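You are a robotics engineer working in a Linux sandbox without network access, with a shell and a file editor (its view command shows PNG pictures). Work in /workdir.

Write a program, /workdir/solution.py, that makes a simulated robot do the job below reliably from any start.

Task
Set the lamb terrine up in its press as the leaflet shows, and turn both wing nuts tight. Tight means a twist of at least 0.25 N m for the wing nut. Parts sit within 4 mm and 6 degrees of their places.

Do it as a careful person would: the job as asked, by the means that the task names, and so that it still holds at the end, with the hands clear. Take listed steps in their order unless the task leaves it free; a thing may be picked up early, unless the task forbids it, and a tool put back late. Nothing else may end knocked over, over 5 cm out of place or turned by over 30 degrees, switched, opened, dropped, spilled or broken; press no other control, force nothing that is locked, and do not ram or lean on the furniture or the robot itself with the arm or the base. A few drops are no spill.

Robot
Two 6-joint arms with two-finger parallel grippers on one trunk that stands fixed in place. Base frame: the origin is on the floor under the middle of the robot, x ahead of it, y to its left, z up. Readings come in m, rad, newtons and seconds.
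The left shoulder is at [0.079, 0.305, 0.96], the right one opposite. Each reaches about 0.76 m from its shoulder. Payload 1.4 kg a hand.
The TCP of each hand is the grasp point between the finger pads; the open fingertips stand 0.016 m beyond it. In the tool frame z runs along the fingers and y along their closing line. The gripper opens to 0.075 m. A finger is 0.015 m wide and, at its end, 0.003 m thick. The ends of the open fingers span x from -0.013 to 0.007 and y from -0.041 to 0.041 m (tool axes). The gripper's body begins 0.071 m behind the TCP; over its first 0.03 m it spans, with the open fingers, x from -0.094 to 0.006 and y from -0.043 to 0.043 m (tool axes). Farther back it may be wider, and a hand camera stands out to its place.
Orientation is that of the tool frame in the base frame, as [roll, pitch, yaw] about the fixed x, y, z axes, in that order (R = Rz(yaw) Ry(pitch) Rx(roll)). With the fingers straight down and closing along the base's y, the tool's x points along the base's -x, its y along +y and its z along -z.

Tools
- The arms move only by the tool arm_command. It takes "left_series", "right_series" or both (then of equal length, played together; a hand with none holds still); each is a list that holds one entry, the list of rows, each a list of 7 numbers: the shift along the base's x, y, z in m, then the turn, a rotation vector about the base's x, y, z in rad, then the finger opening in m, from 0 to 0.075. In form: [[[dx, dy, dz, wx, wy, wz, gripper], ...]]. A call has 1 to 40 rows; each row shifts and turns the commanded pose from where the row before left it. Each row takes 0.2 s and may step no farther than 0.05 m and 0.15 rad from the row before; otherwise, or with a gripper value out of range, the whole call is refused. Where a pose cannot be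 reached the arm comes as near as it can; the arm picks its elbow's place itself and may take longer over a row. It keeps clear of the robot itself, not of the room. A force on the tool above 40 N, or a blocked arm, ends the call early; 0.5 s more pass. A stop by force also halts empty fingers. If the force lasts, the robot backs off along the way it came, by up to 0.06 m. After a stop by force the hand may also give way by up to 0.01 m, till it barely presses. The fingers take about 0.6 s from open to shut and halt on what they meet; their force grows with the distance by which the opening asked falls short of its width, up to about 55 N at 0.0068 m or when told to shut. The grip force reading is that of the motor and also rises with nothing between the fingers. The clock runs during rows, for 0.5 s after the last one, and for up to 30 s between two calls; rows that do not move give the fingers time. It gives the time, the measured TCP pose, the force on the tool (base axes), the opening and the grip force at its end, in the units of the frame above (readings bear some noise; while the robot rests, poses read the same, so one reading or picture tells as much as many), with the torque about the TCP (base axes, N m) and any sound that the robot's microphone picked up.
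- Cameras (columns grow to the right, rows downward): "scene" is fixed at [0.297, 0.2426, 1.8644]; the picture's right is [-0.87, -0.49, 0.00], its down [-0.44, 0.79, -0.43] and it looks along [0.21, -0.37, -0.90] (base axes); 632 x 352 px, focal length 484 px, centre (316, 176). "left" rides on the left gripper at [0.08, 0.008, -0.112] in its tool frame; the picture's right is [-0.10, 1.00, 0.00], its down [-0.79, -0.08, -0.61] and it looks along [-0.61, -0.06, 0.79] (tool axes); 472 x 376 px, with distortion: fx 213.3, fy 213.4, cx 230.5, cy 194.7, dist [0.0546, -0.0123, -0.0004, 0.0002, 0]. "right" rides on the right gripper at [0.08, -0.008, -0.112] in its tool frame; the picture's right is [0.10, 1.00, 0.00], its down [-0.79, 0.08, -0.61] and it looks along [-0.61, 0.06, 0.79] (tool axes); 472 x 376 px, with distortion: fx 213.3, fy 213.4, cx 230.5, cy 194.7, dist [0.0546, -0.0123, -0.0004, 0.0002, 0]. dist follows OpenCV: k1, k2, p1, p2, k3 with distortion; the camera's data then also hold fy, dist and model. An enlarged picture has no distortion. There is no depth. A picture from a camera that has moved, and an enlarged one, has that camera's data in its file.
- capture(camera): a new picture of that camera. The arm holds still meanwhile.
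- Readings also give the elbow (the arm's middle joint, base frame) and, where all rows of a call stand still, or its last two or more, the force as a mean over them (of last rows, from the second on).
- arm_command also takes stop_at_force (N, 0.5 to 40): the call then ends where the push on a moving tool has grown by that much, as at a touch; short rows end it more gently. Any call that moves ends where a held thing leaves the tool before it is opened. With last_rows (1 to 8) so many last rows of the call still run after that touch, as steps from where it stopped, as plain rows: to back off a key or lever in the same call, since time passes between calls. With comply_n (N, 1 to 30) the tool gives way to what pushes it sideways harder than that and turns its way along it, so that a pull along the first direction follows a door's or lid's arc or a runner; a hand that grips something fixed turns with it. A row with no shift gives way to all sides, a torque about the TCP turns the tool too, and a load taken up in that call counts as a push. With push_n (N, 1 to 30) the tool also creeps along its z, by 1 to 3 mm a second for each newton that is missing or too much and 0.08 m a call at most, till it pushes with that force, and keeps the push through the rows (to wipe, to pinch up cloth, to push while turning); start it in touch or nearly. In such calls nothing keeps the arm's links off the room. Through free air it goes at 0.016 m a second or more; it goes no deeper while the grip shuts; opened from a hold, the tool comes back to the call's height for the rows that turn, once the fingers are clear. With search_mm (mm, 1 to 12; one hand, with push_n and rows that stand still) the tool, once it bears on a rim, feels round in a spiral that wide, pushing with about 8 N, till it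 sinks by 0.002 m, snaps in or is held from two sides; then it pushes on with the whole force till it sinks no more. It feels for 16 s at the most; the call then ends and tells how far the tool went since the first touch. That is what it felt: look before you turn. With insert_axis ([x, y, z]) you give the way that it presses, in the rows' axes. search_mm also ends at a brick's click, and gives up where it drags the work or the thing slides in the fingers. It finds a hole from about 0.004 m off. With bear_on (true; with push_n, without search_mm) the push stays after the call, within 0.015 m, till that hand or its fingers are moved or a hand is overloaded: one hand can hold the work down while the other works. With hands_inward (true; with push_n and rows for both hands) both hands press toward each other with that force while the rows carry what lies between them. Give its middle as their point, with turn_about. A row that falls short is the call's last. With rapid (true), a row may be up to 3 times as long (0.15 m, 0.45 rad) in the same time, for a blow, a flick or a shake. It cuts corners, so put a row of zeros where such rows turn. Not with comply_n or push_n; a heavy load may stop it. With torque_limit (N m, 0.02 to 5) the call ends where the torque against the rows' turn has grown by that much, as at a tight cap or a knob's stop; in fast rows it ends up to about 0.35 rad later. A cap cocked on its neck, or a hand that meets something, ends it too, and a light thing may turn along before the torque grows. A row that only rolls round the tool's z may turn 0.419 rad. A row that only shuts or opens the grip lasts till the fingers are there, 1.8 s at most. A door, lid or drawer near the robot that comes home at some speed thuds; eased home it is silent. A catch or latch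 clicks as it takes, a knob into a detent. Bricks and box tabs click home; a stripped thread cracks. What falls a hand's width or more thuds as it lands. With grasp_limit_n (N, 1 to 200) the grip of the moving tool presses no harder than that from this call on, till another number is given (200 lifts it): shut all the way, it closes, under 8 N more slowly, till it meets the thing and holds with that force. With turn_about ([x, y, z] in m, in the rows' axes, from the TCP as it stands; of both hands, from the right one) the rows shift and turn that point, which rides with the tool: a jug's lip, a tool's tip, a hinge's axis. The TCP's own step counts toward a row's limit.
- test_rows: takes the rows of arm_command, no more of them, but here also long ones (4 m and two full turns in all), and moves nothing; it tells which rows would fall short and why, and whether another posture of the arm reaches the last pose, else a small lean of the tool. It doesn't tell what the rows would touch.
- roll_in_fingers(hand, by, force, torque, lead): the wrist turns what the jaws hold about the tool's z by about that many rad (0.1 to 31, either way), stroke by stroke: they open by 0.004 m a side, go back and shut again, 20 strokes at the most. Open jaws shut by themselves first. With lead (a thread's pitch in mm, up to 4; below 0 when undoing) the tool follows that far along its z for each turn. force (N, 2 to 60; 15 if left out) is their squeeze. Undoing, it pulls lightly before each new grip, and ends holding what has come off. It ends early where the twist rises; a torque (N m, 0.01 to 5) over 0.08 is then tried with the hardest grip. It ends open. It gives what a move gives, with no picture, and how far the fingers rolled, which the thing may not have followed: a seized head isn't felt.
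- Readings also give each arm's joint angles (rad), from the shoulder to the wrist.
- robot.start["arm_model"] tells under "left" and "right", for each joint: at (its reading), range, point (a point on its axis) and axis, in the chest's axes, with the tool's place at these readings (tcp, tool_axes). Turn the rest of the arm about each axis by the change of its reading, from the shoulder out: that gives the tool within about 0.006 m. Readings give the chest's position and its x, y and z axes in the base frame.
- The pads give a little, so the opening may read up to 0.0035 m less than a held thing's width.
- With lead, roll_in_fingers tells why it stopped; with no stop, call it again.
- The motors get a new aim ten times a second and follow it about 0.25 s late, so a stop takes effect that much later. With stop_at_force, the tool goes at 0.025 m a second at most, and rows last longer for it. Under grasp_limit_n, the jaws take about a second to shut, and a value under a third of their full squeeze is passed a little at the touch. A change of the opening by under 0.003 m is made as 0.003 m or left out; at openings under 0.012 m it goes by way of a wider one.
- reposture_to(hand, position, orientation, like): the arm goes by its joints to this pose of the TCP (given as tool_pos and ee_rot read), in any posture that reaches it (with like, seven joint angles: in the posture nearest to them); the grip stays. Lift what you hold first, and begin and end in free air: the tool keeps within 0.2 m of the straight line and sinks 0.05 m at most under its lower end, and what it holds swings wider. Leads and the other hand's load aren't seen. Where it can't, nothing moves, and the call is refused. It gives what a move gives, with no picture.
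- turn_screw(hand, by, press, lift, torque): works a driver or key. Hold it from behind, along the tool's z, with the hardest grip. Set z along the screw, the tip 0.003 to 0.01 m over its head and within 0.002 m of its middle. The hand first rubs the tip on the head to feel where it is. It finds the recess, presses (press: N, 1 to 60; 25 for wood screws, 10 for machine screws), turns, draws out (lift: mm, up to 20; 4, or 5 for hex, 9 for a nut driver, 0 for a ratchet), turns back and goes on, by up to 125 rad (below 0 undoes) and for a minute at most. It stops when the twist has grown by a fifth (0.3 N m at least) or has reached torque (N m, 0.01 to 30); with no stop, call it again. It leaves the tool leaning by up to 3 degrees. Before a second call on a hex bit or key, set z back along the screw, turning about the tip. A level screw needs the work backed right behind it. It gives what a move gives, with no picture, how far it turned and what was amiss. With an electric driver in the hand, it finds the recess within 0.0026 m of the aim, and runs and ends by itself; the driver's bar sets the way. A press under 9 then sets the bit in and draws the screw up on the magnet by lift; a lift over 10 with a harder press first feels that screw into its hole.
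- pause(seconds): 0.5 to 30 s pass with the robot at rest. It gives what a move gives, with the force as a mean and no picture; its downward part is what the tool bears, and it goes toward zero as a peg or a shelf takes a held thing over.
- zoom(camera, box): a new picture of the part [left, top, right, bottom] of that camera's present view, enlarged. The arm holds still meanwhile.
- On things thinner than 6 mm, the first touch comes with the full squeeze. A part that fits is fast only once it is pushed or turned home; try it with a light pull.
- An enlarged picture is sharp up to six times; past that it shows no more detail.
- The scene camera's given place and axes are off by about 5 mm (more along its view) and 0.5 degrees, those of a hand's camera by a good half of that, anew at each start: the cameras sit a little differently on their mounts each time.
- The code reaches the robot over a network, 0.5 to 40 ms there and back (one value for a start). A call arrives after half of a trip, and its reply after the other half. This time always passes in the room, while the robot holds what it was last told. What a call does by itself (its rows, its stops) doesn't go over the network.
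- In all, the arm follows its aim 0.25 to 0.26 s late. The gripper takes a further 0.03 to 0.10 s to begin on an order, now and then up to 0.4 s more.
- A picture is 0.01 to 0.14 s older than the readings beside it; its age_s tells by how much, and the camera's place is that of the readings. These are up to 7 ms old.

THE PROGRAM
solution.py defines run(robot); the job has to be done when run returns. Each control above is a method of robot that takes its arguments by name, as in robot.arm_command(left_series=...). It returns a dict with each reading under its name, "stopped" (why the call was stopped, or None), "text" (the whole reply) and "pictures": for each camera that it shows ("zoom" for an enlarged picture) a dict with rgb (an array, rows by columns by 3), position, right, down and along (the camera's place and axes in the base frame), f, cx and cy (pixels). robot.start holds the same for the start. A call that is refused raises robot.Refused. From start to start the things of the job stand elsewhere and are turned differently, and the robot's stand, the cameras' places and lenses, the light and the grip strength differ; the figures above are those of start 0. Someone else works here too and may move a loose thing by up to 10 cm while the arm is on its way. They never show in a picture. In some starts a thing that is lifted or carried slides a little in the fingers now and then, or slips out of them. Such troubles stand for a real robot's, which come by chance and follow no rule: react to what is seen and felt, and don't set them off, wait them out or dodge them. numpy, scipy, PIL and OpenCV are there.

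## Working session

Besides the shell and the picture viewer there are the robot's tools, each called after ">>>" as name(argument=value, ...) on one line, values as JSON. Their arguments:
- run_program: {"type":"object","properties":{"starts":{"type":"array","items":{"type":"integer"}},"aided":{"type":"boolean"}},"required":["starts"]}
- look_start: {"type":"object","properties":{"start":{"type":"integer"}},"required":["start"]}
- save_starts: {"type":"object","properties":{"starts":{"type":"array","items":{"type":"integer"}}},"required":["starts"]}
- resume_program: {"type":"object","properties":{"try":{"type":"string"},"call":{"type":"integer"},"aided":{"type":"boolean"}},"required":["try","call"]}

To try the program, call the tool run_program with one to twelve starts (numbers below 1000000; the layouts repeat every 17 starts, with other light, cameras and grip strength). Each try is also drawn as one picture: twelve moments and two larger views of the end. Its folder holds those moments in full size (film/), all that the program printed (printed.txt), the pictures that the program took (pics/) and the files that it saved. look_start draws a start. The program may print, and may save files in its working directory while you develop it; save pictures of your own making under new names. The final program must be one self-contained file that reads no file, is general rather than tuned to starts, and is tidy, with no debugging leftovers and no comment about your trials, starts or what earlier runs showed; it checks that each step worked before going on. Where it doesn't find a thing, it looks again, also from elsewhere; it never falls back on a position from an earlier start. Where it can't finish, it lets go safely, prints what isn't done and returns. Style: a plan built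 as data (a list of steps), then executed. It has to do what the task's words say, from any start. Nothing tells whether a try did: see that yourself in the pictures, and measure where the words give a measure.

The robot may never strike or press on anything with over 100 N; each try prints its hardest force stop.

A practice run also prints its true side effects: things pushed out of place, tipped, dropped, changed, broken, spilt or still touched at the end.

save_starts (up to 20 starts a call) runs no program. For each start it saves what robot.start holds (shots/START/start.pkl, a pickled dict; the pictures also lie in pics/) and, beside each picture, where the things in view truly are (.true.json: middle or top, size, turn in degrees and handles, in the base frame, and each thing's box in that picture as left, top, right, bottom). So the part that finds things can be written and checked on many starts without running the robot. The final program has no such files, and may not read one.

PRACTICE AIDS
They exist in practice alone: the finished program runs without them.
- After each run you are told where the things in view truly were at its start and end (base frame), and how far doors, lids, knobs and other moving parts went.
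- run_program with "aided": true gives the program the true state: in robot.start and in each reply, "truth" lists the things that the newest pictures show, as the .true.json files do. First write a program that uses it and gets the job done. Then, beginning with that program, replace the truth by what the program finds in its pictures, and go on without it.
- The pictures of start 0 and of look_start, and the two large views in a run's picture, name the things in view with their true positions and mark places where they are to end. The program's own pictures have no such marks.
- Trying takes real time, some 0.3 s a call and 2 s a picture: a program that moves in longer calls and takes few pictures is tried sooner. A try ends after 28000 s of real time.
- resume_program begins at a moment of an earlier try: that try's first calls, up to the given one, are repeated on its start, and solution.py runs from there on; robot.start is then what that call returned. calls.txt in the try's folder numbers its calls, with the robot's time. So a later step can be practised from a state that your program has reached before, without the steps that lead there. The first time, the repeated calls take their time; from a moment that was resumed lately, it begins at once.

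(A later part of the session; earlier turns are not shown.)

```bash
cd /workdir/dev; cat l_main.py dbg.py r2.py t6.py t8.py build.py; cat /tmp/run4.sh
```

```text
# ---------------------------------------------------------------- the job

def seat_step(what, name, side=0):
    return Step(what, functools.partial(put_in, name=name, side=side),
                lambda bench: any(thing.seat == (side,) for thing in bench.named(name)))


Step = collections.namedtuple("Step", "what do done")
PLAN = [
    Step("stand the base within reach", place_base, lambda bench: bench.seated() or stands_ready(bench)),
    seat_step("set the drip pan on the base", "pan"),
    seat_step("set the mould in the pan", "mould"),
    seat_step("lay the pressing plate on the terrine", "plate"),
    seat_step("lay the beam over the posts", "beam"),
    seat_step("put the first spring on", "spring", 1),
    seat_step("put the second spring on", "spring", -1),
    seat_step("put the first washer on", "washer", 1),
    seat_step("put the second washer on", "washer", -1),
    seat_step("start the first wing nut", "nut", 1),
    seat_step("start the second wing nut", "nut", -1),
    Step("run the wing nuts down", run_down, lambda bench: run_down in bench.finished),
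    Step("turn both wing nuts tight", tighten, lambda bench: tighten in bench.finished),
]
ATTEMPTS = 6


def attempt(bench, step, afresh):
    """Tries a step once; if afresh, with free hands and a new look at the table. Returns whether it is done."""
    try:
        if afresh:
            for hand in bench.hands:
                free(bench, hand)
            look_over(bench)
        if not step.done(bench):
            step.do(bench)
        return step.done(bench)
    except (Trouble, bench.robot.Refused) as trouble:
        print(f"{step.what}: {trouble}")
        return False


def run(robot):
    bench = Bench(robot)
    for number, step in enumerate(PLAN):
        if not any(attempt(bench, step, afresh=count or not number) for count in range(ATTEMPTS)):
            print("Not done: " + "; ".join(left.what for left in PLAN[number:]))
            break
    for hand in bench.hands:
        with contextlib.suppress(Trouble, robot.Refused):
            free(bench, hand)
            bench.retire(hand)
# development only: logging wrapped round the real code
import pickle,time,traceback,sys
np.set_printoptions(precision=2,suppress=True,linewidth=200)
TN={'press base':'base','drip pan':'pan','terrine mould':'mould','pressing plate':'plate','press beam':'beam','mould board':'mould board','press parts board':'parts board','press spring':'spring','thick washer':'washer','wing nut':'nut'}
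class Dbg: n=0;t=0;calls=0;truth=None;log=open('log.txt','w',buffering=1);bench=None;t0=time.time();moves=[]
def say(*a):print('%4d %5.0f %5.0f'%(Dbg.calls,Dbg.t,time.time()-Dbg.t0),*a,file=Dbg.log)
class Spy:
    def __init__(s,r):s.r=r;s.start=r.start;s.Refused=r.Refused
    def __getattr__(s,k):
        def f(**kw):
            if time.time()-Dbg.t0>WALL:raise SystemExit('wall')
            d=getattr(s.r,k)(**kw);Dbg.calls+=1;Dbg.t=d.get('t',Dbg.t);Dbg.last=d
            if d.get('truth'):Dbg.truth=d['truth']
            if d.get('stopped'):say('STOPPED',d['stopped'])
            ex=[l for l in d['text'].split('\n') if k not in('zoom','capture') and not l.startswith(('t:','left','right','chest'))]
            if ex:say('TEXT',ex)
            return d
        return f
def versus(t):
    tr=[x for x in Dbg.truth or [] if TN.get(x['name'])==getattr(t,'name',0)]
    if not tr:return ''
    x=min(tr,key=lambda x:np.linalg.norm(x['centre']-t.centre()));return '(%.0f %.0f %.0f|%.0f/%d)'%(*((t.centre()-x['centre'])*1e3),tilt_of(t.place())/DEG,x['tilt'])
_fit=fit_edges
def fit_edges(view,*a):
    out=_fit(view,*a);Dbg.fit=(view,out[2],np.linalg.norm(out[0]));return out
_obs=Bench.observe
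def observe(self,view,camera,wanted=()):
    Dbg.fit=None;Dbg.bench=self;sup=_obs(self,view,camera,wanted);Dbg.n+=1
    say('  see',Dbg.n,camera.name,'f%.0f'%view.f,'z%.1f'%(Dbg.fit[2] if Dbg.fit else -1),' '.join('%s%s %.2f%s'%('*'*(t in wanted),getattr(t,'name','fingers')[:7].replace(' ','_'),s,versus(t) if t in wanted else '') for t,s in sup.items()))
    if Dbg.fit and view.width<1000:
        back=inverse(camera.place());pickle.dump(dict(png=cv2.imencode('.png',view.rgb)[1],f=view.f,centre=view.centre,cast=view.cast,tool=camera.hand and back@camera.hand.place(),gap=camera.hand and camera.hand.gap,things=[(t.name,back@t.place(),sup.get(t),t in wanted,versus(t)) for t in self.known()]),open('look%03d.pkl'%Dbg.n,'wb'))
    k=1 if view.width>1000 else 2;im=cv2.resize(view.rgb[...,::-1],None,fx=k,fy=k,interpolation=cv2.INTER_CUBIC)
    for c in (Dbg.fit[1] if Dbg.fit else []):
        for u in (c.pixels+.5)*k-.5:
            if abs(u).max()<1e4:cv2.circle(im,(int(u[0]*16),int(u[1]*16)),20,(255,0,255),-1,cv2.LINE_AA,4)
    cv2.putText(im,'%d %s'%(Dbg.n,camera.name),(8,40),0,1.4,(0,255,255),3);cv2.imwrite('see%03d.jpg'%Dbg.n,im);return sup
Bench.observe=observe
_send=Bench.send
def send(self,series,*a,**kw):
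    r=_send(self,series,*a,**kw)
    for h,(p,o) in series.items():Dbg.moves.append(dict(n=Dbg.calls,h=h.name,aim=h.aim,goal=p[-1],q=h.angles,load=h.load,tau=h.torques(h.angles)[1],gap=h.gap,m=Dbg.last[h.name+'_moment'],f=Dbg.last[h.name+'_wrist_force'],rows=len(p)))
    return r
Bench.send=send
def dump(b,name):
    pickle.dump(dict(things=[(t.name,t.pose) for t in b.things],errors=[h.errors for h in b.hands],start={k:v for k,v in b.robot.start.items()},moves=Dbg.moves),open(name,'wb'))
import io
class _P(pickle.Pickler):
    def persistent_id(s,o):
        if isinstance(o,type) and globals().get(o.__name__) is o and o.__module__==Bench.__module__:return ('c',o.__name__)
        if isinstance(o,Spy):return ('r',0)
        if callable(o) and getattr(o,'__name__','') in('run_down','tighten'):return ('c',o.__name__)
        for t in Dbg.bench.things:
            if o is t.kind:return ('k',t.name)
            if o is t.shape:return ('s',t.name)
def save_state(b,step,extra=None):
    Dbg.bench=b;f=open('state%02d.pkl'%step,'wb');_P(f).dump((b,step,Dbg.calls,Dbg.n,extra));f.close();say('STATE',step,'call',Dbg.calls)
    pickle.dump(Dbg.moves,open('moves.pkl','wb'))
def load_state(path,spy):
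    kinds=make_kinds()
    class U(pickle.Unpickler):
        def persistent_load(s,p):return {'c':lambda:globals()[p[1]],'r':lambda:spy,'k':lambda:kinds[p[1]],'s':lambda:kinds[p[1]].shape}[p[0]]()
    b,step,Dbg.calls,Dbg.n,extra=U(open(path,'rb')).load();Dbg.bench=b;return b,step,extra
def brief(a):
    if isinstance(a,Thing):return a.name
    if isinstance(a,Hand):return a.name
    if isinstance(a,np.ndarray) and a.shape==(4,4):return '[%.0f %.0f %.0f t%.0f y%.0f]'%(*a[:3,3]*1e3,tilt_of(a)/DEG,yaw_of(a)/DEG)
    if isinstance(a,(int,str)):return str(a)
    if isinstance(a,float):return '%.4g'%a
    return ''
def traced(name):
    f=globals()[name]
    def g(*a,**k):
        say(name,*filter(None,map(brief,a)));r=f(*a,**k)
        if name=='route':say('   ->',r[0].name,'lean %.0f'%np.degrees(np.arccos(-r[2][2,2])),'w%.0f'%(r[1].width*1e3),brief(r[2]),'to',brief(r[3].place))
        if name=='choose_site':say('   -> site',brief(r[0]),[(t.name,brief(p)) for t,p in r[1]])
        return r
    globals()[name]=g
for _n in 'free put_aside choose_site route inspect take set_down let_go carry_base insert park start_nut turn_nut'.split():traced(_n)
_misfit=misfit
def misfit(b,t,side):
    r=_misfit(b,t,side);say('  misfit',t.name,'%.1f'%(r*1e3));return r
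_off=Approach.offsets
def offsets(self):
    r=_off(self);Dbg.trace.append(r);return r
def _tr(name):
    f=getattr(Approach,name)
    def g(self,*a):
        Dbg.trace=[];r=f(self,*a);T=Dbg.trace;k=max(1,len(T)//10);say('  '+name,r if name!='touch' else self.error*1e3,len(T),' '.join('%.1f(%.0f,%.0f)'%(h*1e3,*s[:2]*1e3) for h,s in T[:-1:k]+T[-1:]));return r
    setattr(Approach,name,g)
Dbg.trace=[];Approach.offsets=offsets
for _n in('feel_in','slide_down','touch'):_tr(_n)
_rub=Approach.rub
def rub(self,c):
    n=len(Dbg.trace);r=_rub(self,c);T=Dbg.trace[n::2];say('  rub',r,len(T),' '.join('%.1f(%.0f,%.0f)'%(h*1e3,*s[:2]*1e3) for h,s in T+Dbg.trace[-1:]));return r
Approach.rub=rub
_cr=crossing
def crossing(t,*s):
    r=_cr(t,*s);say('  crossing',[np.round(x[2],2) for x in s],'rays %.0f'%np.degrees(np.arccos(s[0][1]@s[1][1])),None if r is None else r[:3,2]);return r
_ra=Bench.recover_aim
def recover_aim(b,h,s):
    lag=h.aim-h.aims(h.angles);q=h.angles;n=Dbg.calls;r=_ra(b,h,s)
    if r:say('RESYNC',h.name,(lag*1e3).round(),'moved',((h.angles-q)*1e3).round(),'' if Dbg.calls>n else 'REFUSED')
    return r
Bench.recover_aim=recover_aim
_settle=Bench.settle
def settle(self,goals,*a,**k):
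    e=lambda:' '.join('%.1f %.1f %.1f a%.1f'%(*-difference(t,h.place())[:3]*1e3,np.linalg.norm(difference(t,h.place())[3:])/DEG) for h,t in goals.items())
    e0=e();n=Dbg.calls;_settle(self,goals,*a,**k);say('  settle',e0,'> %dx >'%(Dbg.calls-n),e())
Bench.settle=settle
_wind=wind
def wind(b,hand,place,hold,angle,step,**k):
    y0=hand.place();r=_wind(b,hand,place,hold,angle,step,**k);e=difference(hand.place(),screwed(place,angle)@hold)
    say('  wind %.0f'%(angle/DEG),'off %.1f %.1f %.1f yaw %.1f'%(*e[:3]*1e3,e[5]/DEG),'M',np.array(Dbg.last[hand.name+'_moment']),'F',np.round(Dbg.last[hand.name+'_wrist_force']),'lag7 %.3f'%(hand.aim-hand.angles)[5],'gap %.1f'%(hand.gap*1e3),'h %.1f'%(height_of(min(b.named('nut'),key=lambda n:np.linalg.norm(n.centre()-place[:3,3])))*1e3));return r
_bear=Bench.bear
def bear(self,hands,load):
    z=[h.place()[2,3] for h in hands];_bear(self,hands,load);say('  bear',load,'dz',np.array([h.place()[2,3] for h in hands])*1e3-np.array(z)*1e3)
Bench.bear=bear
_sf=Bench.set_fingers
def set_fingers(self,o):
    _sf(self,o)
    if 0 in o.values():say('  shut',[round(h.gap*1e3,1) for h in o])
Bench.set_fingers=set_fingers
RESUME=None;ATTEMPTS=3;WALL=5400
_attempt=attempt
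def attempt(b,step,afresh):
    save_state(b,Dbg.k,PLAN.index(step));Dbg.k+=1;say('STEP',step.what,afresh);return _attempt(b,step,afresh)
def print(*a,_p=print,**k):
    if k:_p(*a,**k)
    else:say('PRINT',*a)
_run=run;Dbg.k=0
def run(robot):
    spy=Spy(robot)
    try:
        if RESUME:
            b,Dbg.k,n=load_state(RESUME,spy)
            for step in PLAN[n:]:
                if not any(attempt(b,step,afresh=c or AFRESH and step is PLAN[n]) for c in range(ATTEMPTS)):break
        else:_run(spy)
        if PROBE and tighten in Dbg.bench.finished:probe(Dbg.bench)
    except BaseException as e:
        say('END',traceback.format_exc()[-700:] if not isinstance(e,(Trouble,SystemExit)) else repr(e))
    save_state(Dbg.bench,99,None)
AFRESH=False;PROBE=True
def probe(b):
    global wind
    old=wind;say('DONE',[(x['name'][-6:],[round(c*1e3) for c in x['centre']]) for x in Dbg.truth or [] if x['name'] in TN])
    def slow(b,hand,place,hold,angle,step,**k):
        if not k:return old(b,hand,place,hold,angle,step)
        out='';y0=hand.angles[5];start=hand.tool_at(hand.told());c=place[:3,3]
        for a in np.arange(0,.2,.015):
            b.send({hand:(hand.exact((turned(-place[:3,2]*a,c)@start)[None]),0)})
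            x=min([x for x in Dbg.truth if x['name']=='wing nut'],key=lambda x:np.linalg.norm(x['centre']-c))
            out+=' %.2f/%.0f/%s'%(Dbg.last[hand.name+'_moment'][2],(hand.angles[5]-y0)*1e3,x.get('yaw'))
            if abs(Dbg.last[hand.name+'_moment'][2])>.75:break
        say('PROBE',out);return True
    wind=slow
    for nut in b.named('nut'):turn_nut(b,nut,1)
    for h in b.hands:b.retire(h)

# helpers for offline work with saved states
import os
_src=open('/workdir/dev/lib.py').read();exec(_src)
_d=open('/workdir/dev/dbg.py').read();import io,traceback
class Spy:pass
exec(_d[_d.index('def load_state'):_d.index('def brief')])
class Dbg:pass
def state(run,k):return load_state(f'/workdir/runs/{run}/state{k:02d}.pkl',None)
exec(open('/workdir/dev/t6.py').read())
b=state('025_start0',1)[0];start=b.base.place()
print({k:(len(v.grasps),round(v.shape.size,3)) for k,v in make_kinds().items()})
print(post_holds(b,np.array([start,lifted(start,.1),start]),b.hands,b.loose()));p,h=plan_shove(b);print(p[:,:3,3],[k.name for k in h]);P,S=swing(p);print(np.c_[P[:,:3,3],S][::2].T)
b.base.pose=shifted(p[-1],[0,-.025,0]);t0=time.time();s,m=choose_site(b);print(s[:3,3],[(t.name,q[:3,3]) for t,q in m],time.time()-t0)
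b=state('025_start6',4)[0];pl=b.named('plate')[0];print(pl.centre(),reach(b,pl.centre()))
h,g,T,st=route(b,pl,seat_station(b.hands,pl,pl.kind.grasps,seat_of(b,pl,0),b.obstacles([pl])));print(h.name,T[:3,3],np.degrees(np.arccos(-T[2,2])),st.place[:3,3])
import sys,glob
mods=sorted(glob.glob('/workdir/dev/[a-m]_*.py'))
s='\n\n\n'.join(open(f).read().strip('\n') for f in mods)+'\n'
for extra in sys.argv[1:]:s+='\n\n'+open('/workdir/dev/'+extra).read()
open('/workdir/solution.py','w').write(s);compile(s,'solution.py','exec');print(s.count('\n'),'lines')
cd /workdir/dev; export OMP_NUM_THREADS=1 OPENBLAS_NUM_THREADS=1
timeout 560 python t4.py $1 > /tmp/a.txt 2>&1 &  timeout 560 python t4.py $2 > /tmp/b.txt 2>&1; wait; cat /tmp/a.txt /tmp/b.txt
```

```bash
cd /workdir/dev; cat c_parts.py; cat k_nuts.py
```

```text
# ---------------------------------------------------------------- the things

TABLE = 0.73
BOARD = 0.01
POST, POST_TOP = 0.11, 0.172
FEET = np.array([(x, y, 0) for y in (0.047, -0.047) for x in (0.112, -0.112)])
FINGERTIP = 0.016
WIDE_OPEN, EMPTY = 0.075, 0.0004

# Colours in (log red/green, log blue/green): the middle, the width, and how far a window's glare may shift them.
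GLARE = np.float32([-0.55, 0.83])
GREEN = (-0.22, -0.02), (0.14, 0.18), 0.26
BLUE = (-0.42, 0.55), (0.4, 0.35), 0.01
BRASS = (0.31, -0.9), (0.17, 0.22), 0.6
PINE = (0.22, -0.28), (0.1, 0.14), 0.2
WALNUT = (0.3, -0.24), (0.11, 0.15), 0.33
MEAT = (0.36, -0.17), (0.12, 0.13), 0.18
STEEL = (-0.03, 0.05), (0.18, 0.18), 0.22


def add_fittings(shape):
    """The pegs and rails on the parts board."""
    for y in (0.025, 0.085):
        shape.drum(Y_AXIS * y, 0.003, BOARD, BOARD + 0.016)
        shape.block(Y_AXIS * (y - 0.12), 0.036, 0.008, BOARD, BOARD + 0.008)
    return shape


def board_shape(depth, fitted):
    shape = Shape(0.006)
    shape.box(ORIGIN, depth, 0.27, 0, BOARD, 0.002, 0.001, foot=0.5)
    return (add_fittings(shape) if fitted else shape).finish(0.012)


def blocks_shape(*spans):
    """Plain blocks, each given by its lowest and highest corner."""
    shape = Shape(1)
    for low, high in spans:
        shape.solid(list(itertools.product(*zip(low, high))))
    return shape.finish(0.03)


def base_shape():
    shape = Shape(0.005)
    shape.box(ORIGIN, 0.26, 0.125, 0.003, 0.025, 0.003, 0.0018, foot=0.4)
    for foot in FEET:
        shape.block(foot, 0.008, 0.008, 0, 0.003)
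    for sign in (1, -1):
        foot = X_AXIS * sign * POST
        shape.rod(foot, 0.004, 0.034, POST_TOP - 0.031)
        shape.rod(foot, 0.0038, POST_TOP - 0.029, POST_TOP - 0.001, spacing=0.002)
        shape.ring(foot + UP * POST_TOP, 0.0039, 1, fillet=0.0012, kind=OUTLINE, count=24)
        shape.drum(foot, 0.004, 0.025, POST_TOP)
        shape.drum(foot, 0.0075, 0.025, 0.0305)
        for x, y in ((0.05, 0.0495), (0.05, -0.0495), (0.0925, 0.025), (0.0925, -0.025)):
            stud = np.array([sign * x, y, 0.0])
            shape.rod(stud, 0.0035, 0.025, 0.029, spacing=0.002)
            shape.ring(stud + UP * 0.025, 0.0035, -1, kind=OUTLINE, weight=0.6, count=8)
            shape.block(stud, 0.006, 0.006, 0.025, 0.031)
    return shape.finish()


def pan_shape():
    shape = Shape(0.004)
    shape.frame(UP * 0.016, 0.175, 0.089, 0.008, 1, 1, 0.0005)
    shape.frame(UP * 0.016, 0.171, 0.085, 0.007, 1, -1, 0.0005)
    shape.frame(ORIGIN, 0.175, 0.089, 0.008, -1, 1, 0.002, weight=0.5)
    shape.walls(0.175, 0.089, 0.002, 0, 0.016)
    shape.block(ORIGIN, 0.175, 0.089, 0, 0.005)
    for sign in (1, -1):
        for rib in ((Y_AXIS * sign * 0.032, 0.075, 0.003), (X_AXIS * sign * 0.078, 0.003, 0.038)):
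            shape.box(*rib, 0.005, 0.009, 0, 0.0012, foot=0)
            shape.frame(rib[0] + UP * 0.005, *rib[1:], 0, -1, weight=0.6)
    return shape.finish()


def mould_shape():
    shape = Shape(0.004)
    shape.box(ORIGIN, 0.15, 0.058, 0, 0.06, 0.005, 0.001, foot=0.5, solid=False)
    shape.frame(UP * 0.06, 0.144, 0.052, 0.004, 1, -1, 0.0005)
    shape.frame(UP * 0.046, 0.144, 0.052, 0.004, 1, -1, 0, INNER, 0.7)
    shape.walls(0.15, 0.058, 0.003, 0, 0.06)
    shape.block(ORIGIN, 0.15, 0.058, 0, 0.046)
    return shape.finish()


def plate_shape():
    shape = Shape(0.004)
    shape.box(ORIGIN, 0.142, 0.05, 0, 0.008, 0.002, 0.001, foot=0.7)
    shape.box(ORIGIN, 0.1, 0.023, 0.008, 0.036, 0.002, 0.001, foot=0)
    shape.frame(UP * 0.008, 0.1, 0.023, 0.002, 1, 1, 0, INNER, 0.7)
    return shape.finish()


def beam_shape():
    shape = Shape(0.004)
    shape.box(ORIGIN, 0.25, 0.03, 0, 0.016)
    for sign in (1, -1):
        shape.ring(np.array([sign * POST, 0, 0.016]), 0.0045, 1, 0, count=20)
        shape.ring(np.array([sign * POST, 0, 0]), 0.0045, -1, 0, count=20)
    return shape.finish()


def add_tube(shape, radius, bore, height, fillet):
    for z, facing in ((height, 1), (0.0, -1)):
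        shape.ring(UP * z, radius, facing, 1, fillet, count=32)
        shape.ring(UP * z, bore, facing, 0, count=20)
    shape.rod(ORIGIN, radius, fillet, height - fillet)
    shape.drum(ORIGIN, radius, 0, height)


def tube_shape(*sizes):
    shape = Shape(0.0015)
    add_tube(shape, *sizes)
    return shape.finish(0.004)


def nut_shape():
    shape = Shape(0.0018)
    add_tube(shape, 0.008, 0.0042, 0.0105, 0.0004)
    wing = np.array([(5.3, 2.0), (8.3, 2.5), (14, 3.9), (20.6, 10.4), (21.5, 13), (20.7, 17.4), (19.3, 19.1),
                     (17.2, 19.8), (10.3, 17.6), (5.3, 10.6)]) * MM
    for sign in (1, -1):
        rim = np.c_[sign * wing[:, 0], np.zeros(len(wing)), wing[:, 1]]
        for side in (Y_AXIS, -Y_AXIS):
            for a, b in zip(rim[1:], rim[2:]):
                shape.line(a + side * 0.0018, b + side * 0.0018, side, np.cross(Y_AXIS, b - a) * sign)
        for k in (4, 6):
            faces = (np.cross(Y_AXIS, rim[j + 1] - rim[j]) * sign for j in (k - 1, k))
            shape.line(rim[k] - Y_AXIS * 0.0018, rim[k] + Y_AXIS * 0.0018, *faces, kind=OUTLINE)
        shape.solid(np.r_[rim + Y_AXIS * 0.0018, rim - Y_AXIS * 0.0018])
    return shape.finish(0.004)


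def add_fingers(shape, half):
    # Along the finger: its z, the x of its trailing edge and its thickness.
    sections = np.array([(16, -6.1, 2.9), (-11.4, -30.9, 7.6), (-48, -69, 22.5), (-72, -94, 22.5)]) * MM
    outline = np.array([(5.3, 15.4, -30.5), (5.15, 7.63, -11.4), (4.95, 2.86, 16), (4.95, 0.1, 16), (-6.1, 0.05, 16),
                        (-25.1, 0.15, -5)]) * MM + Y_AXIS * half
    for sign in (1, -1):
        for pair in (sections[:2], sections[1:]):
            shape.solid([(x, sign * (half + y), z) for z, back, thick in pair for x in (back, 0.0051) for y in (0, thick)])
        for a, b, spacing in zip(outline, outline[1:], (1.5, 1, 0.25, 1, 1.5)):
            shape.line(a * [1, sign, 1], b * [1, sign, 1], X_AXIS, X_AXIS, spacing=spacing * MM)


@functools.lru_cache(maxsize=None)
def gripper_shape(gap_mm=None, outer=True):
    """The hand in its tool frame: with fingers if a gap is given, and if outer with its camera, wrist and a margin."""
    shape, margin = Shape(0.001), 0.003 * outer
    if gap_mm is not None:
        add_fingers(shape, gap_mm * MM / 2)
    shape.block(X_AXIS * -0.044, 0.1 + 2 * margin, 0.086 + 2 * margin, -0.101, -0.071 + margin)
    shape.block(X_AXIS * -0.007, 0.026, 0.086, -0.071, -0.0625)
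    shape.drum(X_AXIS * -0.044, 0.034 + margin, -0.17, -0.101)
    if outer:
        shape.block(X_AXIS * -0.044, 0.1, 0.09, -0.26, -0.17)
        shape.block(X_AXIS * 0.04, 0.07, 0.03, -0.14, -0.118)
        shape.solid([(x * MM, y, z * MM) for x, z in ((95, -98), (64, -122), (111, -119), (80, -143))
                     for y in (0.026, -0.026)])
    return shape.finish(0.012)


class Grasp:
    """A way to hold a thing: the tool's pose in the thing's frame, with the point that the pads meet at."""

    def __init__(self, tool, point, width, opening, cost):
        self.tool, self.point, self.width, self.opening, self.cost = tool, np.array(point, float), width, opening, cost
        self.pinch = apply(inverse(tool), self.point)

    def moved(self, tool):
        """The same pinch with the tool at another pose in the thing's frame."""
        return Grasp(tool, apply(tool, self.pinch), self.width, self.opening, 0.0)


def pinches(points, width, opening, leans, depths, closing=Y_AXIS, cost=0.0, lean_cost=0.3, above=UP):
    """Grasps from above at these points, leaning about the closing line, with the tips so deep past the point."""
    grasps = []
    for point, lean, depth, sign in itertools.product(points, leans, depths, (1, -1)):
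        along = turn(closing * lean * DEG) @ -above
        rotation = np.c_[np.cross(sign * closing, along), sign * closing, along]
        tool = pose(np.array(point) + along * (depth - FINGERTIP), rotation) @ pose(X_AXIS * (0.0005 + 0.2 * depth))
        price = cost + lean_cost * (lean / 45) ** 2 + 8 * abs(point[0]) + 250 * (max(depths) - depth)
        grasps.append(Grasp(tool, point, width, opening, price))
    return grasps


class Kind:
    """What all things of one sort share: shape, colour, symmetry, ways to lie and to be held, and load on a hand."""

    def __init__(self, shape, colour, paint, spins=2, flips=False, rolls=(0,), grasps=(), load=0.02, skews=(), rocks=(),
                 ragged=False):
        self.shape, self.colour, self.grasps, self.load = shape, colour, list(grasps), load
        # A ragged thing follows its shape only roughly, so one view leaves its distance and its tilt open.
        self.ragged = ragged
        self.slack = spread_of((4, 0.2, 0.6), (0, 18, 2)) if ragged else spread_of(0.15, 0.012 / shape.size)
        # By how many degrees the closing line may be askew, and by how many a thing that is set down rights itself.
        self.skews, self.rocks = skews, rocks
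        self.paint = np.array(list(itertools.product(*paint))) * MM
        self.round, self.small, self.long = spins > 2, shape.size < 0.06, shape.size > 0.22
        self.rests = [turned(X_AXIS * roll * DEG) for roll in rolls]
        overturns = [np.eye(4), turned(X_AXIS * np.pi, shape.middle)][:1 + flips]
        self.symmetries = np.array([over @ turned(UP * 2 * np.pi * k / spins) for over in overturns for k in range(spins)])

    def support(self, contour, place):
        """How well a view bears out a thing of this kind at a place in the camera's frame (0 to 1)."""
        if not self.small:
            return contour.support()
        likeness = contour.view.likeness(contour.view.project(apply(place, self.paint)), self.colour).mean()
        close = contour.view.f * MM > 4 * place[2, 3]
        if close and self.ragged:
            return min(1.0, contour.support() * (0.3 + likeness))
        return contour.support() * min(1.0, (0.75 if close else 0.3) + 1.2 * likeness)


def make_kinds():
    def row(half, count):
        return np.linspace(-half, half, count)

    def along(offsets, z):
        return [(x * MM, 0, z * MM) for x in offsets]

    def clear_of(shape, grasps, gripper, room):
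        gaps = clearance(gripper, np.array([grasp.tool for grasp in grasps]), [(shape, np.eye(4))])
        return list(itertools.compress(grasps, gaps > room))

    leans = range(-50, 51, 10)
    base, beam = base_shape(), beam_shape()
    posts = [grasp for heading in range(-60, 61, 10) for grasp in pinches(
        [(POST, 0, 0.125), (POST, 0, 0.105)], 0.008, 0.045, range(-85, 86, 5), [0.016], turn(UP * heading * DEG)[0],
        lean_cost=0)]
    bars = pinches(along([0, 30, 55], 9), 0.03, 0.045, leans, [0.006, 0.004])
    tips = pinches(along([0], 14), 0.043, 0.057, range(-130, 131, 10), [0.004, 0.0025], X_AXIS, lean_cost=0.05)
    coils = pinches(along([0], 20), 0.018, 0.03, range(0, 91, 10), [0.006, 0.004])
    ends = pinches(along([0], 15), 0.03, 0.044, [0], [0.004, 0.001], UP, 0.8, above=Y_AXIS)
    hub = [grasp for side in (Y_AXIS, -Y_AXIS) for grasp in pinches(
        [side * 0.005 + UP * 0.0053], 0.0105, 0.021, range(-30, 31, 10), [0.004, 0.002], UP, 0.3, above=side)]
    return {
        "mould board": Kind(board_shape(0.22, False), PINE, (row(104, 6), row(129, 6), [10])),
        "parts board": Kind(board_shape(0.2, True), PINE, (row(94, 6), row(129, 6), [10]), spins=1),
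        "base": Kind(base, GREEN, (row(120, 6), row(55, 4), [25]), load=1.075,
                     grasps=clear_of(base, posts, gripper_shape(45), 0.012)),
        "pan": Kind(pan_shape(), STEEL, (row(70, 5), row(24, 3), [5]), load=0.2, skews=(5, 10, 15), grasps=pinches(
            [(x, 0.0435, 0.012) for x in (0, 0.012, -0.012)], 0.002, 0.013, leans, [0.0045])),
        "mould": Kind(mould_shape(), MEAT, (row(60, 6), row(14, 3), [46]), load=0.5, skews=(5, 10), grasps=pinches(
            along([0, 6, 12, 24], 50), 0.058, WIDE_OPEN, leans, [0.012])),
        "plate": Kind(plate_shape(), WALNUT, (row(44, 6), row(7, 3), [36]), load=0.1, skews=(6, 12), grasps=pinches(
            along([0, 6, 15, 30, 42], 29), 0.023, 0.038, [-55, *leans, 55], [0.01])),
        "beam": Kind(beam, WALNUT, (row(95, 8), row(10, 3), [16]), flips=True, rolls=(0, 30), load=0.1,
                     skews=(5, 10, 15), grasps=clear_of(beam, bars, gripper_shape(), 0.006)),
        "spring": Kind(tube_shape(0.0088, 0.0055, 0.03, 0.0005), BLUE, (row(5, 2), row(5, 2), [5, 15, 25]), 24, True,
                       (0, 90, 65), coils + ends, skews=(10,), rocks=(5, 10), ragged=True),
        "washer": Kind(tube_shape(0.012, 0.0043, 0.003, 0.0002), STEEL, (row(6, 2), row(6, 2), [3]), 24, True,
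                       grasps=pinches(along([0], 1.5), 0.024, 0.036, range(0, 51, 10), [0.004, 0.0008, -0.0003])),
        "nut": Kind(nut_shape(), BRASS, ([-16, -13, -10, 10, 13, 16], [0], [9, 13]), rolls=(0, 90), grasps=tips + hub,
                    skews=(5,), rocks=(8, 16)),
    }

# ---------------------------------------------------------------- the wing nuts

# The thread's pitch, and how far a nut goes down on it until it meets its washer.
PITCH, THREAD = 1.25 * MM, 0.0078
TWIST = 0.45
WING_GRIPS = pinches([UP * 0.014], 0.043, 0.066, range(-30, 31, 10), [0.011], X_AXIS, lean_cost=0.05)


def height_of(nut):
    """How far a nut stands over its washer, going by the angle that it has been wound down."""
    return THREAD - PITCH * nut.wound / (2 * np.pi)


def on_post(bench, nut):
    """The pose that a nut has on its post."""
    seat = seat_place(bench.base.place(), "nut", *nut.seat)
    return seat @ flat_pose(0, 0, max(height_of(nut), -MM), yaw_of(inverse(seat) @ nut.place()))


def screwed(place, angle):
    """The pose of a nut after it has been turned down its thread by this angle."""
    return place @ flat_pose(0, 0, -PITCH * angle / (2 * np.pi), -angle)


def wind(bench, hand, place, hold, angle, step, **options):
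    """Moves a hand along with a nut that turns from this place. Returns whether the torque has stopped it."""
    angles = np.linspace(0, angle, int(abs(angle) / step) + 2)[1:]
    tools = np.array([screwed(place, turned_by) @ hold for turned_by in angles])
    stopped = bench.send({hand: (hand.exact(tools), hand.opening)}, **options)
    if stopped and "torque" not in stopped:
        raise Trouble(f"a turn was stopped: {stopped}")
    return bool(stopped)


def look_at_nut(bench, nut, camera):
    """Finds the heading of a nut that is on its post."""
    expected = on_post(bench, nut)
    for doubt, wanted in ((1, FOUND), (3, SEEN)):
        nut.set(expected, spread_of((0.2, 0.2, 0.7 * doubt), (0.7, 0.7, 5 * doubt)), bench.base)
        if bench.look(camera, nut, nut.centre() + 0.035 * STAR) >= wanted:
            return
        camera.hand.loosen(2)
    view = bench.enlarge(camera, nut.centre() + 0.035 * STAR, 0.006)
    for heading in HEADINGS[1:]:
        nut.set(expected @ heading, spread_of((0.2, 0.2, 1), (0.7, 0.7, 8)), bench.base)
        if bench.observe(view, camera, [nut]).get(nut, 0.0) >= FOUND:
            return
    raise Trouble("the nut doesn't show on its post")


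def start_nut(bench, nut, side):
    """Sets the held nut on its post and turns it until a light pull shows that the thread has it."""
    hand = nut.hand
    for _ in range(5):
        way = Approach(bench, nut, side)
        way.line_up()
        way.aim()
        if way.feel_in(SEATS["nut"].guided) or way.offsets()[0] < way.entry + 0.001:
            bench.bear([hand], -0.3)
            wind(bench, hand, nut.place(), inverse(nut.pose), np.pi, 0.08, torque_limit=TWIST)
            height = way.offsets()[0]
            bench.bear([hand], 0.7)
            if way.offsets()[0] < height + 0.004:
                nut.seat, nut.wound = (side,), np.pi
                bench.bear([hand], 0.0)
                let_go(bench, hand)
                return look_at_nut(bench, nut, hand.camera)
        hand.load = nut.kind.load
        lift(bench, nut)
    raise Trouble("the thread doesn't take the nut")


def turn_nut(bench, nut, strokes):
    """Turns a nut by so many half turns at most. Returns whether it has withstood the twist without going on."""
    station = seat_station(bench.hands, nut, WING_GRIPS, seat_place(bench.base.place(), "nut", *nut.seat),
                           bench.obstacles([nut]))
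    if not station.best():
        raise Trouble("no hand can turn the nut")
    hand, grip = bench.hands[station.best()[0]], WING_GRIPS[station.best()[1]]
    sweep = station.choice(*station.best())[1] @ turned(UP * -np.pi / 2)

    def swept(place):
        """How far a pose of the nut is turned back from the middle of the wrist's sweep."""
        return yaw_of(inverse(bench.base.place() @ sweep) @ place)

    def wrist():
        return swept(hand.place() @ inverse(grip.tool))

    def nut_near(angle):
        """Of the nut's two like poses, the one that is nearer to this angle of the sweep."""
        place = on_post(bench, nut)
        return place @ turned(UP * np.pi * round((angle - swept(place)) / np.pi))

    bench.retire(bench.other(hand))
    bench.set_fingers({hand: grip.opening})
    bench.travel(hand, backed(nut_near(0.12) @ grip.tool, HOVER))
    bench.look(hand.camera, bench.base)
    look_at_nut(bench, nut, hand.camera)
    bench.slide({hand: nut_near(wrist()) @ grip.tool})
    for _ in range(strokes):
        back = swept(nut_near(0.12)) - wrist()
        if abs(back) > 0.3:
            wind(bench, hand, screwed(nut_near(0.12), back), grip.tool, -back, 0.14)
            bench.recover_aim(hand, 1.5 * FRICTION)
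        look_at_nut(bench, nut, hand.camera)
        place = nut_near(wrist())
        bench.settle({hand: place @ grip.tool}, 1.5 * MM, 3)
        bench.set_fingers({hand: 0})
        if not hand.holds(grip.width):
            raise Trouble("the fingers missed the nut's wings")
        try:
            stopped = wind(bench, hand, place, grip.tool, max(swept(place) + np.pi / 2, 0.4), 0.1, torque_limit=TWIST)
        finally:
            angle = swept(place) - wrist()
            nut.pose, nut.wound = screwed(place, angle), nut.wound + angle
        bench.bear([hand], 0.0)
        bench.set_fingers({hand: grip.opening})
        if stopped:
            break
    bench.slide({hand: backed(hand.place(), HOVER)})
    return stopped and angle < 0.5


def run_down(bench):
    """Winds each nut down to a turn or so over its washer."""
    for nut in bench.named("nut"):
        strokes = int(2 * height_of(nut) / PITCH) - 1
        if strokes > 0:
            turn_nut(bench, nut, strokes)
    bench.finished.add(run_down)


def tighten(bench):
    """Gives the nuts half a turn each, the higher one first, so that the beam stays level, until neither goes on."""
    for _ in range(12):
        if all([turn_nut(bench, nut, 1) for nut in sorted(bench.named("nut"), key=height_of, reverse=True)]):
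            return bench.finished.add(tighten)
```

```bash
cd /workdir/dev; cat h_bench.py
```

```text
# ---------------------------------------------------------------- seeing and moving

class Trouble(Exception):
    """A step did not go as planned."""


WORK_AREA = (0.2, -0.47), (0.82, 0.42)
STOCK = ("mould board", "parts board", "base", "mould", "pan", "plate", "beam", "spring", "spring", "nut", "nut",
         "washer", "washer")
VIEWPOINTS = (0.27, 0.17, -0.3), (0.33, 0.36, -0.7), (0.33, 0.03, -0.3)
DETOURS = np.array([(x, y, z) for z in (0, 0.03, 0.07, 0.12, 0.18) for x, y in ((0, 0), (-0.1, 0), (-0.07, 0.07), (-0.07, -0.07))])
# By about this angle friction keeps a joint from its aim.
FRICTION = 0.018
STAR = np.r_[np.eye(3), -np.eye(3)]

TABLE_TOP = blocks_shape(((0.15, -0.8, TABLE - 0.05), (1.1, 0.8, TABLE)))
PLATFORM = blocks_shape(((-0.2, -0.36, 0.5), (0.15, 0.36, 0.88)))
POSTS = blocks_shape(*[((x - 0.004, -0.004, 0.03), (x + 0.004, 0.004, POST_TOP)) for x in (POST, -POST)])
FITTINGS = add_fittings(Shape(1)).finish()
# Other people's things stand beside the boards and behind them; these blocks are in the boards' frames.
LEFT_OF_BOARDS = blocks_shape(((-0.14, 0.165, 0), (0.06, 0.5, 0.07)), ((0.06, 0.15, 0), (0.18, 0.5, 0.135)))
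RIGHT_OF_BOARDS = blocks_shape(((-0.12, -0.45, 0), (0.2, -0.157, 0.036)), ((-0.1, -0.45, 0), (0.2, -0.2, 0.07)))
BEHIND_BOARDS = blocks_shape(((0.33, -0.5, 0), (0.5, 0.8, 0.25)))


def area_round(point, half):
    return point[:2] - half, point[:2] + half


class Bench:
    """The robot at its table: its hands and cameras, the things of the job, and the ways to look and to move."""

    def __init__(self, robot):
        self.robot, self.belief = robot, Belief()
        trunk = Trunk(robot.start, self.belief)
        self.hands = [Hand(name, robot.start, trunk, self.belief) for name in ("left", "right")]
        self.scene = Camera("scene", robot.start["pictures"]["scene"], self.belief)
        kinds = make_kinds()
        self.things = [Thing(name, kinds[name], self.belief) for name in STOCK]
        self.boards, self.base = self.things[:2], self.things[2]
        self.unchecked, self.phantoms, self.finished = list(self.hands), [], set()

    def named(self, name):
        return [thing for thing in self.things if thing.name == name]

    def known(self):
        return [thing for thing in self.things if thing.pose is not None]

    def seated(self):
        return [thing for thing in self.things if thing.seat]

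    def loose(self):
        """The parts that are still to go into the press."""
        return [thing for thing in self.things[3:] if not thing.seat]

    def solids(self, without=()):
        return [(thing.shape, thing.place()) for thing in self.known() if thing not in without and not thing.hand]

    def floors(self):
        """What loose things may lie on."""
        return [(thing.shape, thing.place()) for thing in self.known()
                if thing in self.boards or thing is self.base or thing.seat and not thing.kind.small]

    def surroundings(self):
        zones = [(PLATFORM, np.eye(4))]
        for shape, board in zip((LEFT_OF_BOARDS, RIGHT_OF_BOARDS, BEHIND_BOARDS), self.boards + self.boards[1:]):
            if board.pose is not None:
                zones.append((shape, flat_pose(*board.pose[:2, 3], TABLE, 0)))
        return zones

    def obstacles(self, without=()):
        return self.solids(without) + self.surroundings() + [(TABLE_TOP, np.eye(4))]

    # ---- moving

    def send(self, series, loads=None, **options):
        """Plays {hand: (postures, openings)}. Returns why the move was stopped, if it was."""
        aims = {hand: hand.chain.within_limits(hand.aims(np.array(postures), loads)) for hand, (postures, _) in series.items()}
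        rows = {hand: hand.rows(aims[hand], openings) for hand, (_, openings) in series.items()}
        for first in range(0, max(map(len, rows.values())), 40):
            reply = self.robot.arm_command(
                **{hand.name + "_series": [rows[hand][first:first + 40].tolist()] for hand in series}, **options)
            lags = [reply[hand.name + "_tool_pos"] - hand.chain.tool(aims[hand][:first + 40][-1])[:3, 3] for hand in series]
            if reply["stopped"] or np.linalg.norm(lags) > 0.03:
                break
        for hand, (postures, _) in series.items():
            hand.note(reply, postures[:-4] if len(postures) > 9 and not reply["stopped"] else ())
            hand.aim, hand.opening = hand.angles if reply["stopped"] else aims[hand][-1], rows[hand][-1, 6]
        return reply["stopped"]

    def follow(self, ways, speed=0.03):
        """Moves {hand: postures} through these postures, with this mean step for a row and a gentle start and end."""
        paths = {hand: np.vstack([hand.told(), way]) for hand, way in ways.items()}
        lengths = 1e-6
        for hand, path in paths.items():
            tools = hand.chain.tool(path)
            steps = np.array([difference(b, a) for a, b in zip(tools, tools[1:])])
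            lengths = np.maximum(lengths, np.max([np.linalg.norm(steps[:, :3], axis=1) / speed,
                                                  np.linalg.norm(steps[:, 3:], axis=1) / min(0.085, 5 * speed),
                                                  np.abs(np.diff(path, axis=0)).max(1) / 0.1], axis=0))
        marks = np.r_[0, np.cumsum(lengths)]
        times = np.linspace(0, 1, int(marks[-1]) + 2)[1:]
        times = np.r_[times - np.sin(2 * np.pi * times) / (4 * np.pi), 1] * marks[-1]
        stopped = self.send({hand: (np.transpose([np.interp(times, marks, joint) for joint in path.T]), hand.opening)
                             for hand, path in paths.items()})
        if stopped:
            raise Trouble(f"a move was stopped: {stopped}")

    def slide(self, goals, speed=0.012):
        """Moves the hands in {hand: tool} straight to their goals."""
        count = max(len(line(hand.place(), tool, 0.01)) for hand, tool in goals.items())
        starts = {hand: hand.tool_at(hand.told()) for hand in goals}
        self.follow({hand: hand.exact(np.array([nudged(start, difference(goals[hand], start) * share)
                                                for share in np.arange(1, count + 1) / count]))
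                     for hand, start in starts.items()}, speed)

    def settle(self, goals, tolerance=0.6 * MM, tries=4):
        """Trims the aims until the hands in {hand: tool} are at their goals."""
        for _ in range(tries):
            if all(np.linalg.norm(difference(tool, hand.place()) * [1, 1, 0.6, 0.06, 0.06, 0.06]) < tolerance
                   for hand, tool in goals.items()):
                break
            for hand, tool in goals.items():
                hand.trim = np.clip(hand.aim + 0.8 * (hand.exact(tool) - hand.angles) - hand.aims(hand.exact(tool))
                                    + hand.trim, -0.07, 0.07)
            self.follow({hand: [hand.exact(tool)] for hand, tool in goals.items()}, 0.01)

    def bear(self, hands, load):
        """Lets hands that stand still bear this load (kg), or press down if it is below zero."""
        for hand in hands:
            hand.load = load
            hand.trim = np.zeros(6)
        self.follow({hand: [hand.angles] for hand in hands}, 0.008)

    def set_fingers(self, openings):
        self.send({hand: ([hand.told()] * 2, opening) for hand, opening in openings.items()})

    def room(self, hand, tools, obstacles, within):
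        """How far the hand and what it holds stay from the obstacles at these poses."""
        gap = clearance(gripper_shape(round(max(hand.gap, hand.opening) / MM)), tools, obstacles, within)
        if hand.held:
            gap = np.minimum(gap, clearance(hand.held.shape, tools @ hand.held.pose, obstacles, within))
        return gap

    def travel(self, hand, tool, margin=0.025):
        """Moves the tool to a pose by the shortest way that keeps clear of everything."""
        other = self.other(hand)
        obstacles = self.obstacles() + [(gripper_shape(75), other.place()), (other.arm_shape(), np.eye(4))]
        ends = np.array([hand.angles, hand.exact(tool)])
        end_tools = hand.tool_at(ends)
        end_room = self.room(hand, end_tools, obstacles, margin)

        def lack(way):
            """The share of the wanted room that is missing on a way, squared."""
            tools = hand.tool_at(way)
            away = np.linalg.norm(tools[:, None, :3, 3] - end_tools[:, :3, 3], axis=2)
            wanted = np.clip((end_room - 0.002 + 0.1 * away).min(1), 0.002, margin)
            return np.max(np.maximum(0, 1 - self.room(hand, tools, obstacles, margin) / wanted)) ** 2

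        firsts, lasts = ([hand.detour(end, offset) for offset in DETOURS] for end in ends)
        bounds = np.add.outer(*[[lack(way) + 0.2 * np.linalg.norm(offset) for way, offset in zip(ways, DETOURS)]
                                for ways in (firsts, lasts)])
        best, least = None, 0.7
        for a, b in sorted(np.ndindex(bounds.shape), key=bounds.__getitem__)[:120]:
            if bounds[a, b] < least:
                middle = np.linspace(firsts[a][-1], lasts[b][-1], int(np.abs(lasts[b][-1] - firsts[a][-1]).max() / 0.03) + 2)
                price = bounds[a, b] + lack(middle)
                if price < least:
                    best, least = np.vstack([firsts[a], middle, lasts[b][::-1]]), price - 0.01
        if best is None:
            raise Trouble("there is no clear way for the hand")
        hand.trim = np.zeros(6)
        for slack in (1, 3, 3, 4, 4):
            self.follow({hand: best})
            if not self.recover_aim(hand, slack * FRICTION):
                return
            best = best[min(np.linalg.norm(best - hand.angles, axis=1).argmin() + 2, len(best) - 1):]
        raise Trouble("the arm doesn't get to where it is sent")

    def recover_aim(self, hand, slack):
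        """What an arm is told drifts from the sum of its rows, and a call may end early without a word.

        In free air this shows as a lag. If that is over the slack, the aim is given anew. Returns whether it was."""
        aim = hand.aims(hand.angles)
        if np.abs(hand.aim - aim).max() < slack:
            return False
        hand.aim = hand.chain.within_limits(aim[None])[0]
        tool = hand.chain.tool(hand.aim)
        with contextlib.suppress(self.robot.Refused):
            hand.note(self.robot.reposture_to(hand=hand.name, position=tool[:3, 3].tolist(), like=list(hand.joints),
                                              orientation=Rotation.from_matrix(tool[:3, :3]).as_euler("xyz").tolist()))
        return True

    def other(self, hand):
        return self.hands[hand is self.hands[0]]

    def retire(self, hand):
        if np.linalg.norm(difference(hand.rest, hand.read)[:3]) > 0.08:
            self.travel(hand, hand.rest)

    # ---- looking

    def picture(self, camera, box=None):
        reply = self.robot.zoom(camera=camera.name, box=box) if box else self.robot.capture(camera=camera.name)
        picture = reply["pictures"]["zoom" if box else camera.name]
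        if camera.hand:
            camera.hand.set_reading(camera_pose(picture) @ inverse(camera.mount))
        return picture

    def observe(self, view, camera, wanted=()):
        """Takes in what a view shows of all known things. Returns the support of those that should show."""
        back, shown = inverse(camera.place()), [thing for thing in wanted if thing not in self.things]
        for thing in self.known():
            points = apply(back @ thing.place(), thing.shape.skin)
            if view.inside(view.project(points[points[:, 2] > 0.02]), -10).any():
                shown.append(thing)
        covers = []
        for hand in self.hands:
            own = hand is camera.hand
            if not own or not any(isinstance(thing, Fingers) for thing in wanted):
                covers.append((gripper_shape(round(hand.gap / MM), not own), back @ hand.place(), MM if own else 0.008))
            if not own:
                covers.append((hand.arm_shape(), back, 0.01))
        supports = self.belief.observe(view, camera, shown, covers, wanted)
        for thing, support in supports.items():
            if camera.hand and support >= FOUND:
                thing.merit = 1.0
        return supports

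    def enlarge(self, camera, points, margin):
        box = camera.box((points[:, None] + margin * STAR).reshape(-1, 3))
        return View(*pinhole(self.picture(camera, box)), camera.cast)

    def look(self, camera, thing, focus=None):
        """Enlarges the thing, or these points. Returns the thing's support."""
        points = apply(thing.place(), thing.shape.hull) if focus is None else focus
        view = self.enlarge(camera, points, 0.006 + 2.5 * self.belief.doubt(thing, camera))
        return self.observe(view, camera, [thing]).get(thing, 0.0)

    def panorama(self, camera, grid):
        """A sharp view of the work area, put together from enlarged pictures."""
        wide = self.picture(camera)
        camera.cast = View(*pinhole(wide)).white()
        cell = np.array(wide["rgb"].shape[1::-1]) // grid
        points = np.stack(np.meshgrid(*np.linspace(*WORK_AREA, 30).T, [TABLE, TABLE + 0.07]), -1).reshape(-1, 3)
        cells = [corner for corner in np.unique(camera.pixels(points) // cell, axis=0) if 0 <= min(corner) <= max(corner) < grid]
        tiles = [self.picture(camera, [int(edge) for edge in np.r_[corner * cell, (corner + 1) * cell]]) for corner in cells]
        return View(*mosaic(wide, tiles, grid), camera.cast)

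    def lay(self, thing):
        """Takes in that a loose thing rests on what is under it, and level if it can, unless it hangs well above that."""
        place, shape = thing.place(), thing.shape
        floors = [] if thing in self.boards else [floor for floor in self.floors() if floor[0] is not shape]
        axis = place[:3, 2] * np.sign(place[2, 2] + 1e-9)
        level = lowered(shape, nudged(place, np.r_[ORIGIN, turn_vector(align(axis, UP))], thing.centre()), floors)
        if apply(lowered(shape, place, floors), shape.middle)[2] < thing.centre()[2] - 0.02:
            return
        rows = self.belief.rows(thing, np.eye(6))
        if axis[2] > np.cos((20 if thing.kind.small else 8) * DEG) and steadiness(shape, level, floors) > 1.5 * MM:
            misses = np.r_[apply(level, shape.middle) - thing.centre(), difference(level, place)[3:]]
            self.belief.tie(rows[2:5], misses[2:5], spread_of(0.3, 0.02 / shape.size)[2:5])
        elif thing.kind.small:
            heading = unit(axis * [1, 1, 0])
            if thing.kind.round and abs(axis[2]) < 0.3 and np.ptp(ground(floors, thing.centre() + 0.016 * np.outer([1, -1], heading))) < MM:
                self.belief.tie((np.cross(UP, heading) @ rows[3:])[None], axis[2:], [DEG])
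            drops = [lowered(shape, shifted(place, 0.003 * way), floors)[2, 3] - place[2, 3] for way in STAR[[0, 1, 3, 4]]]
            if np.ptp(drops) < 1.5 * MM or not min(drops) < 0 < max(drops):
                self.belief.tie(rows[2:3], np.array([min(drops, key=abs)]), [0.7 * MM])

    def seek(self, thing, view, camera, area, least=FOUND):
        """Searches a view for a thing. If it shows with at least this support, the thing is taken to be there."""
        board = thing in self.boards
        twins = [other.place() for other in (self.boards if board else self.named(thing.name))
                 if other is not thing and other.pose is not None]
        twins += [place for name, place in self.phantoms if name == thing.name and not camera.hand]
        floors = [] if board else [floor for floor in self.floors() if floor[0] is not thing.shape]
        place, support = find(thing.kind, view, camera.place(), area, floors, self.solids([thing]), twins,
                              self.belief.random, np.arange(-4, 5) * 0.05 if board else None)
        if support >= least:
            thing.merit = support
            thing.set(place, spread_of(2, 8) if thing.kind.small else spread_of(2, 1.5), camera)
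            # A camera tells little about distance: the thing may lie anywhere along its ray.
            self.belief.loosen(self.belief.rows(thing, np.eye(6))[:3].T @ unit(thing.centre() - camera.place()[:3, 3])[:, None] * 0.006)
            self.lay(thing)
        return support >= least

    def seek_boards(self, view, camera):
        """The boards look alike; the mould board is the left one."""
        if all([board.pose is not None or self.seek(board, view, camera, WORK_AREA) for board in self.boards]):
            middles = [board.centre() for board in self.boards]
            if middles[0][1] < middles[1][1]:
                self.boards[0].pose = self.boards[1].pose = None
                for board, middle in zip(self.boards, middles[::-1]):
                    self.seek(board, view, camera, area_round(middle, 0.05), SEEN)

    def search(self, camera, grid):
        """Looks for the missing things, and for those that the picture doesn't bear out."""
        view = self.panorama(camera, grid)
        supports = self.observe(view, camera)
        if any(board.pose is None for board in self.boards):
            self.seek_boards(view, camera)
        # The table ends a little in front of the boards.
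        fronts = [board.centre()[0] - 0.155 for board in self.boards if board.pose is not None]
        area = (min(fronts, default=WORK_AREA[0][0]), WORK_AREA[0][1]), WORK_AREA[1]
        for thing in self.things[2:]:
            support = supports.get(thing, thing.merit)
            if thing.pose is None:
                self.seek(thing, view, camera, area)
            elif (support < FOUND or thing.merit < SURE) and not (thing.seat or thing is self.base and self.seated()):
                if not self.seek(thing, view, camera, area, max(FOUND, support + 0.08)) and support < SUPPORTED:
                    thing.pose = None
        self.observe(view, camera)

    def calibrate(self, hand):
        """Finds how the hand's camera sits, from its own fingers and from the things that are known."""
        for opening in (0.03, WIDE_OPEN):
            self.set_fingers({hand: opening})
            fingers = Fingers(hand)
            self.look(hand.camera, fingers, apply(hand.place(), fingers.shape.point))

    def survey(self):
        """Looks over the table, from more and more places, until every thing is found."""
        for hand in self.hands:
            self.retire(hand)
        self.search(self.scene, 4)
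        for (x, y, yaw), hand in itertools.product(VIEWPOINTS, self.hands):
            if len(self.known()) < len(self.things) or hand in self.unchecked:
                self.travel(hand, pose((x, hand.side * y, 1.0), turn(UP * hand.side * yaw) @ hand.chain.down))
                wide = View(*pinhole(self.picture(hand.camera)))
                self.observe(wide, hand.camera)
                if hand in self.unchecked:
                    hand.camera.cast = wide.white()
                    self.calibrate(hand)
                    self.unchecked.remove(hand)
                self.search(hand.camera, 3)
                self.retire(hand)
        missing = [thing.name for thing in self.things if thing.pose is None]
        if missing:
            raise Trouble("not found: " + ", ".join(missing))
```

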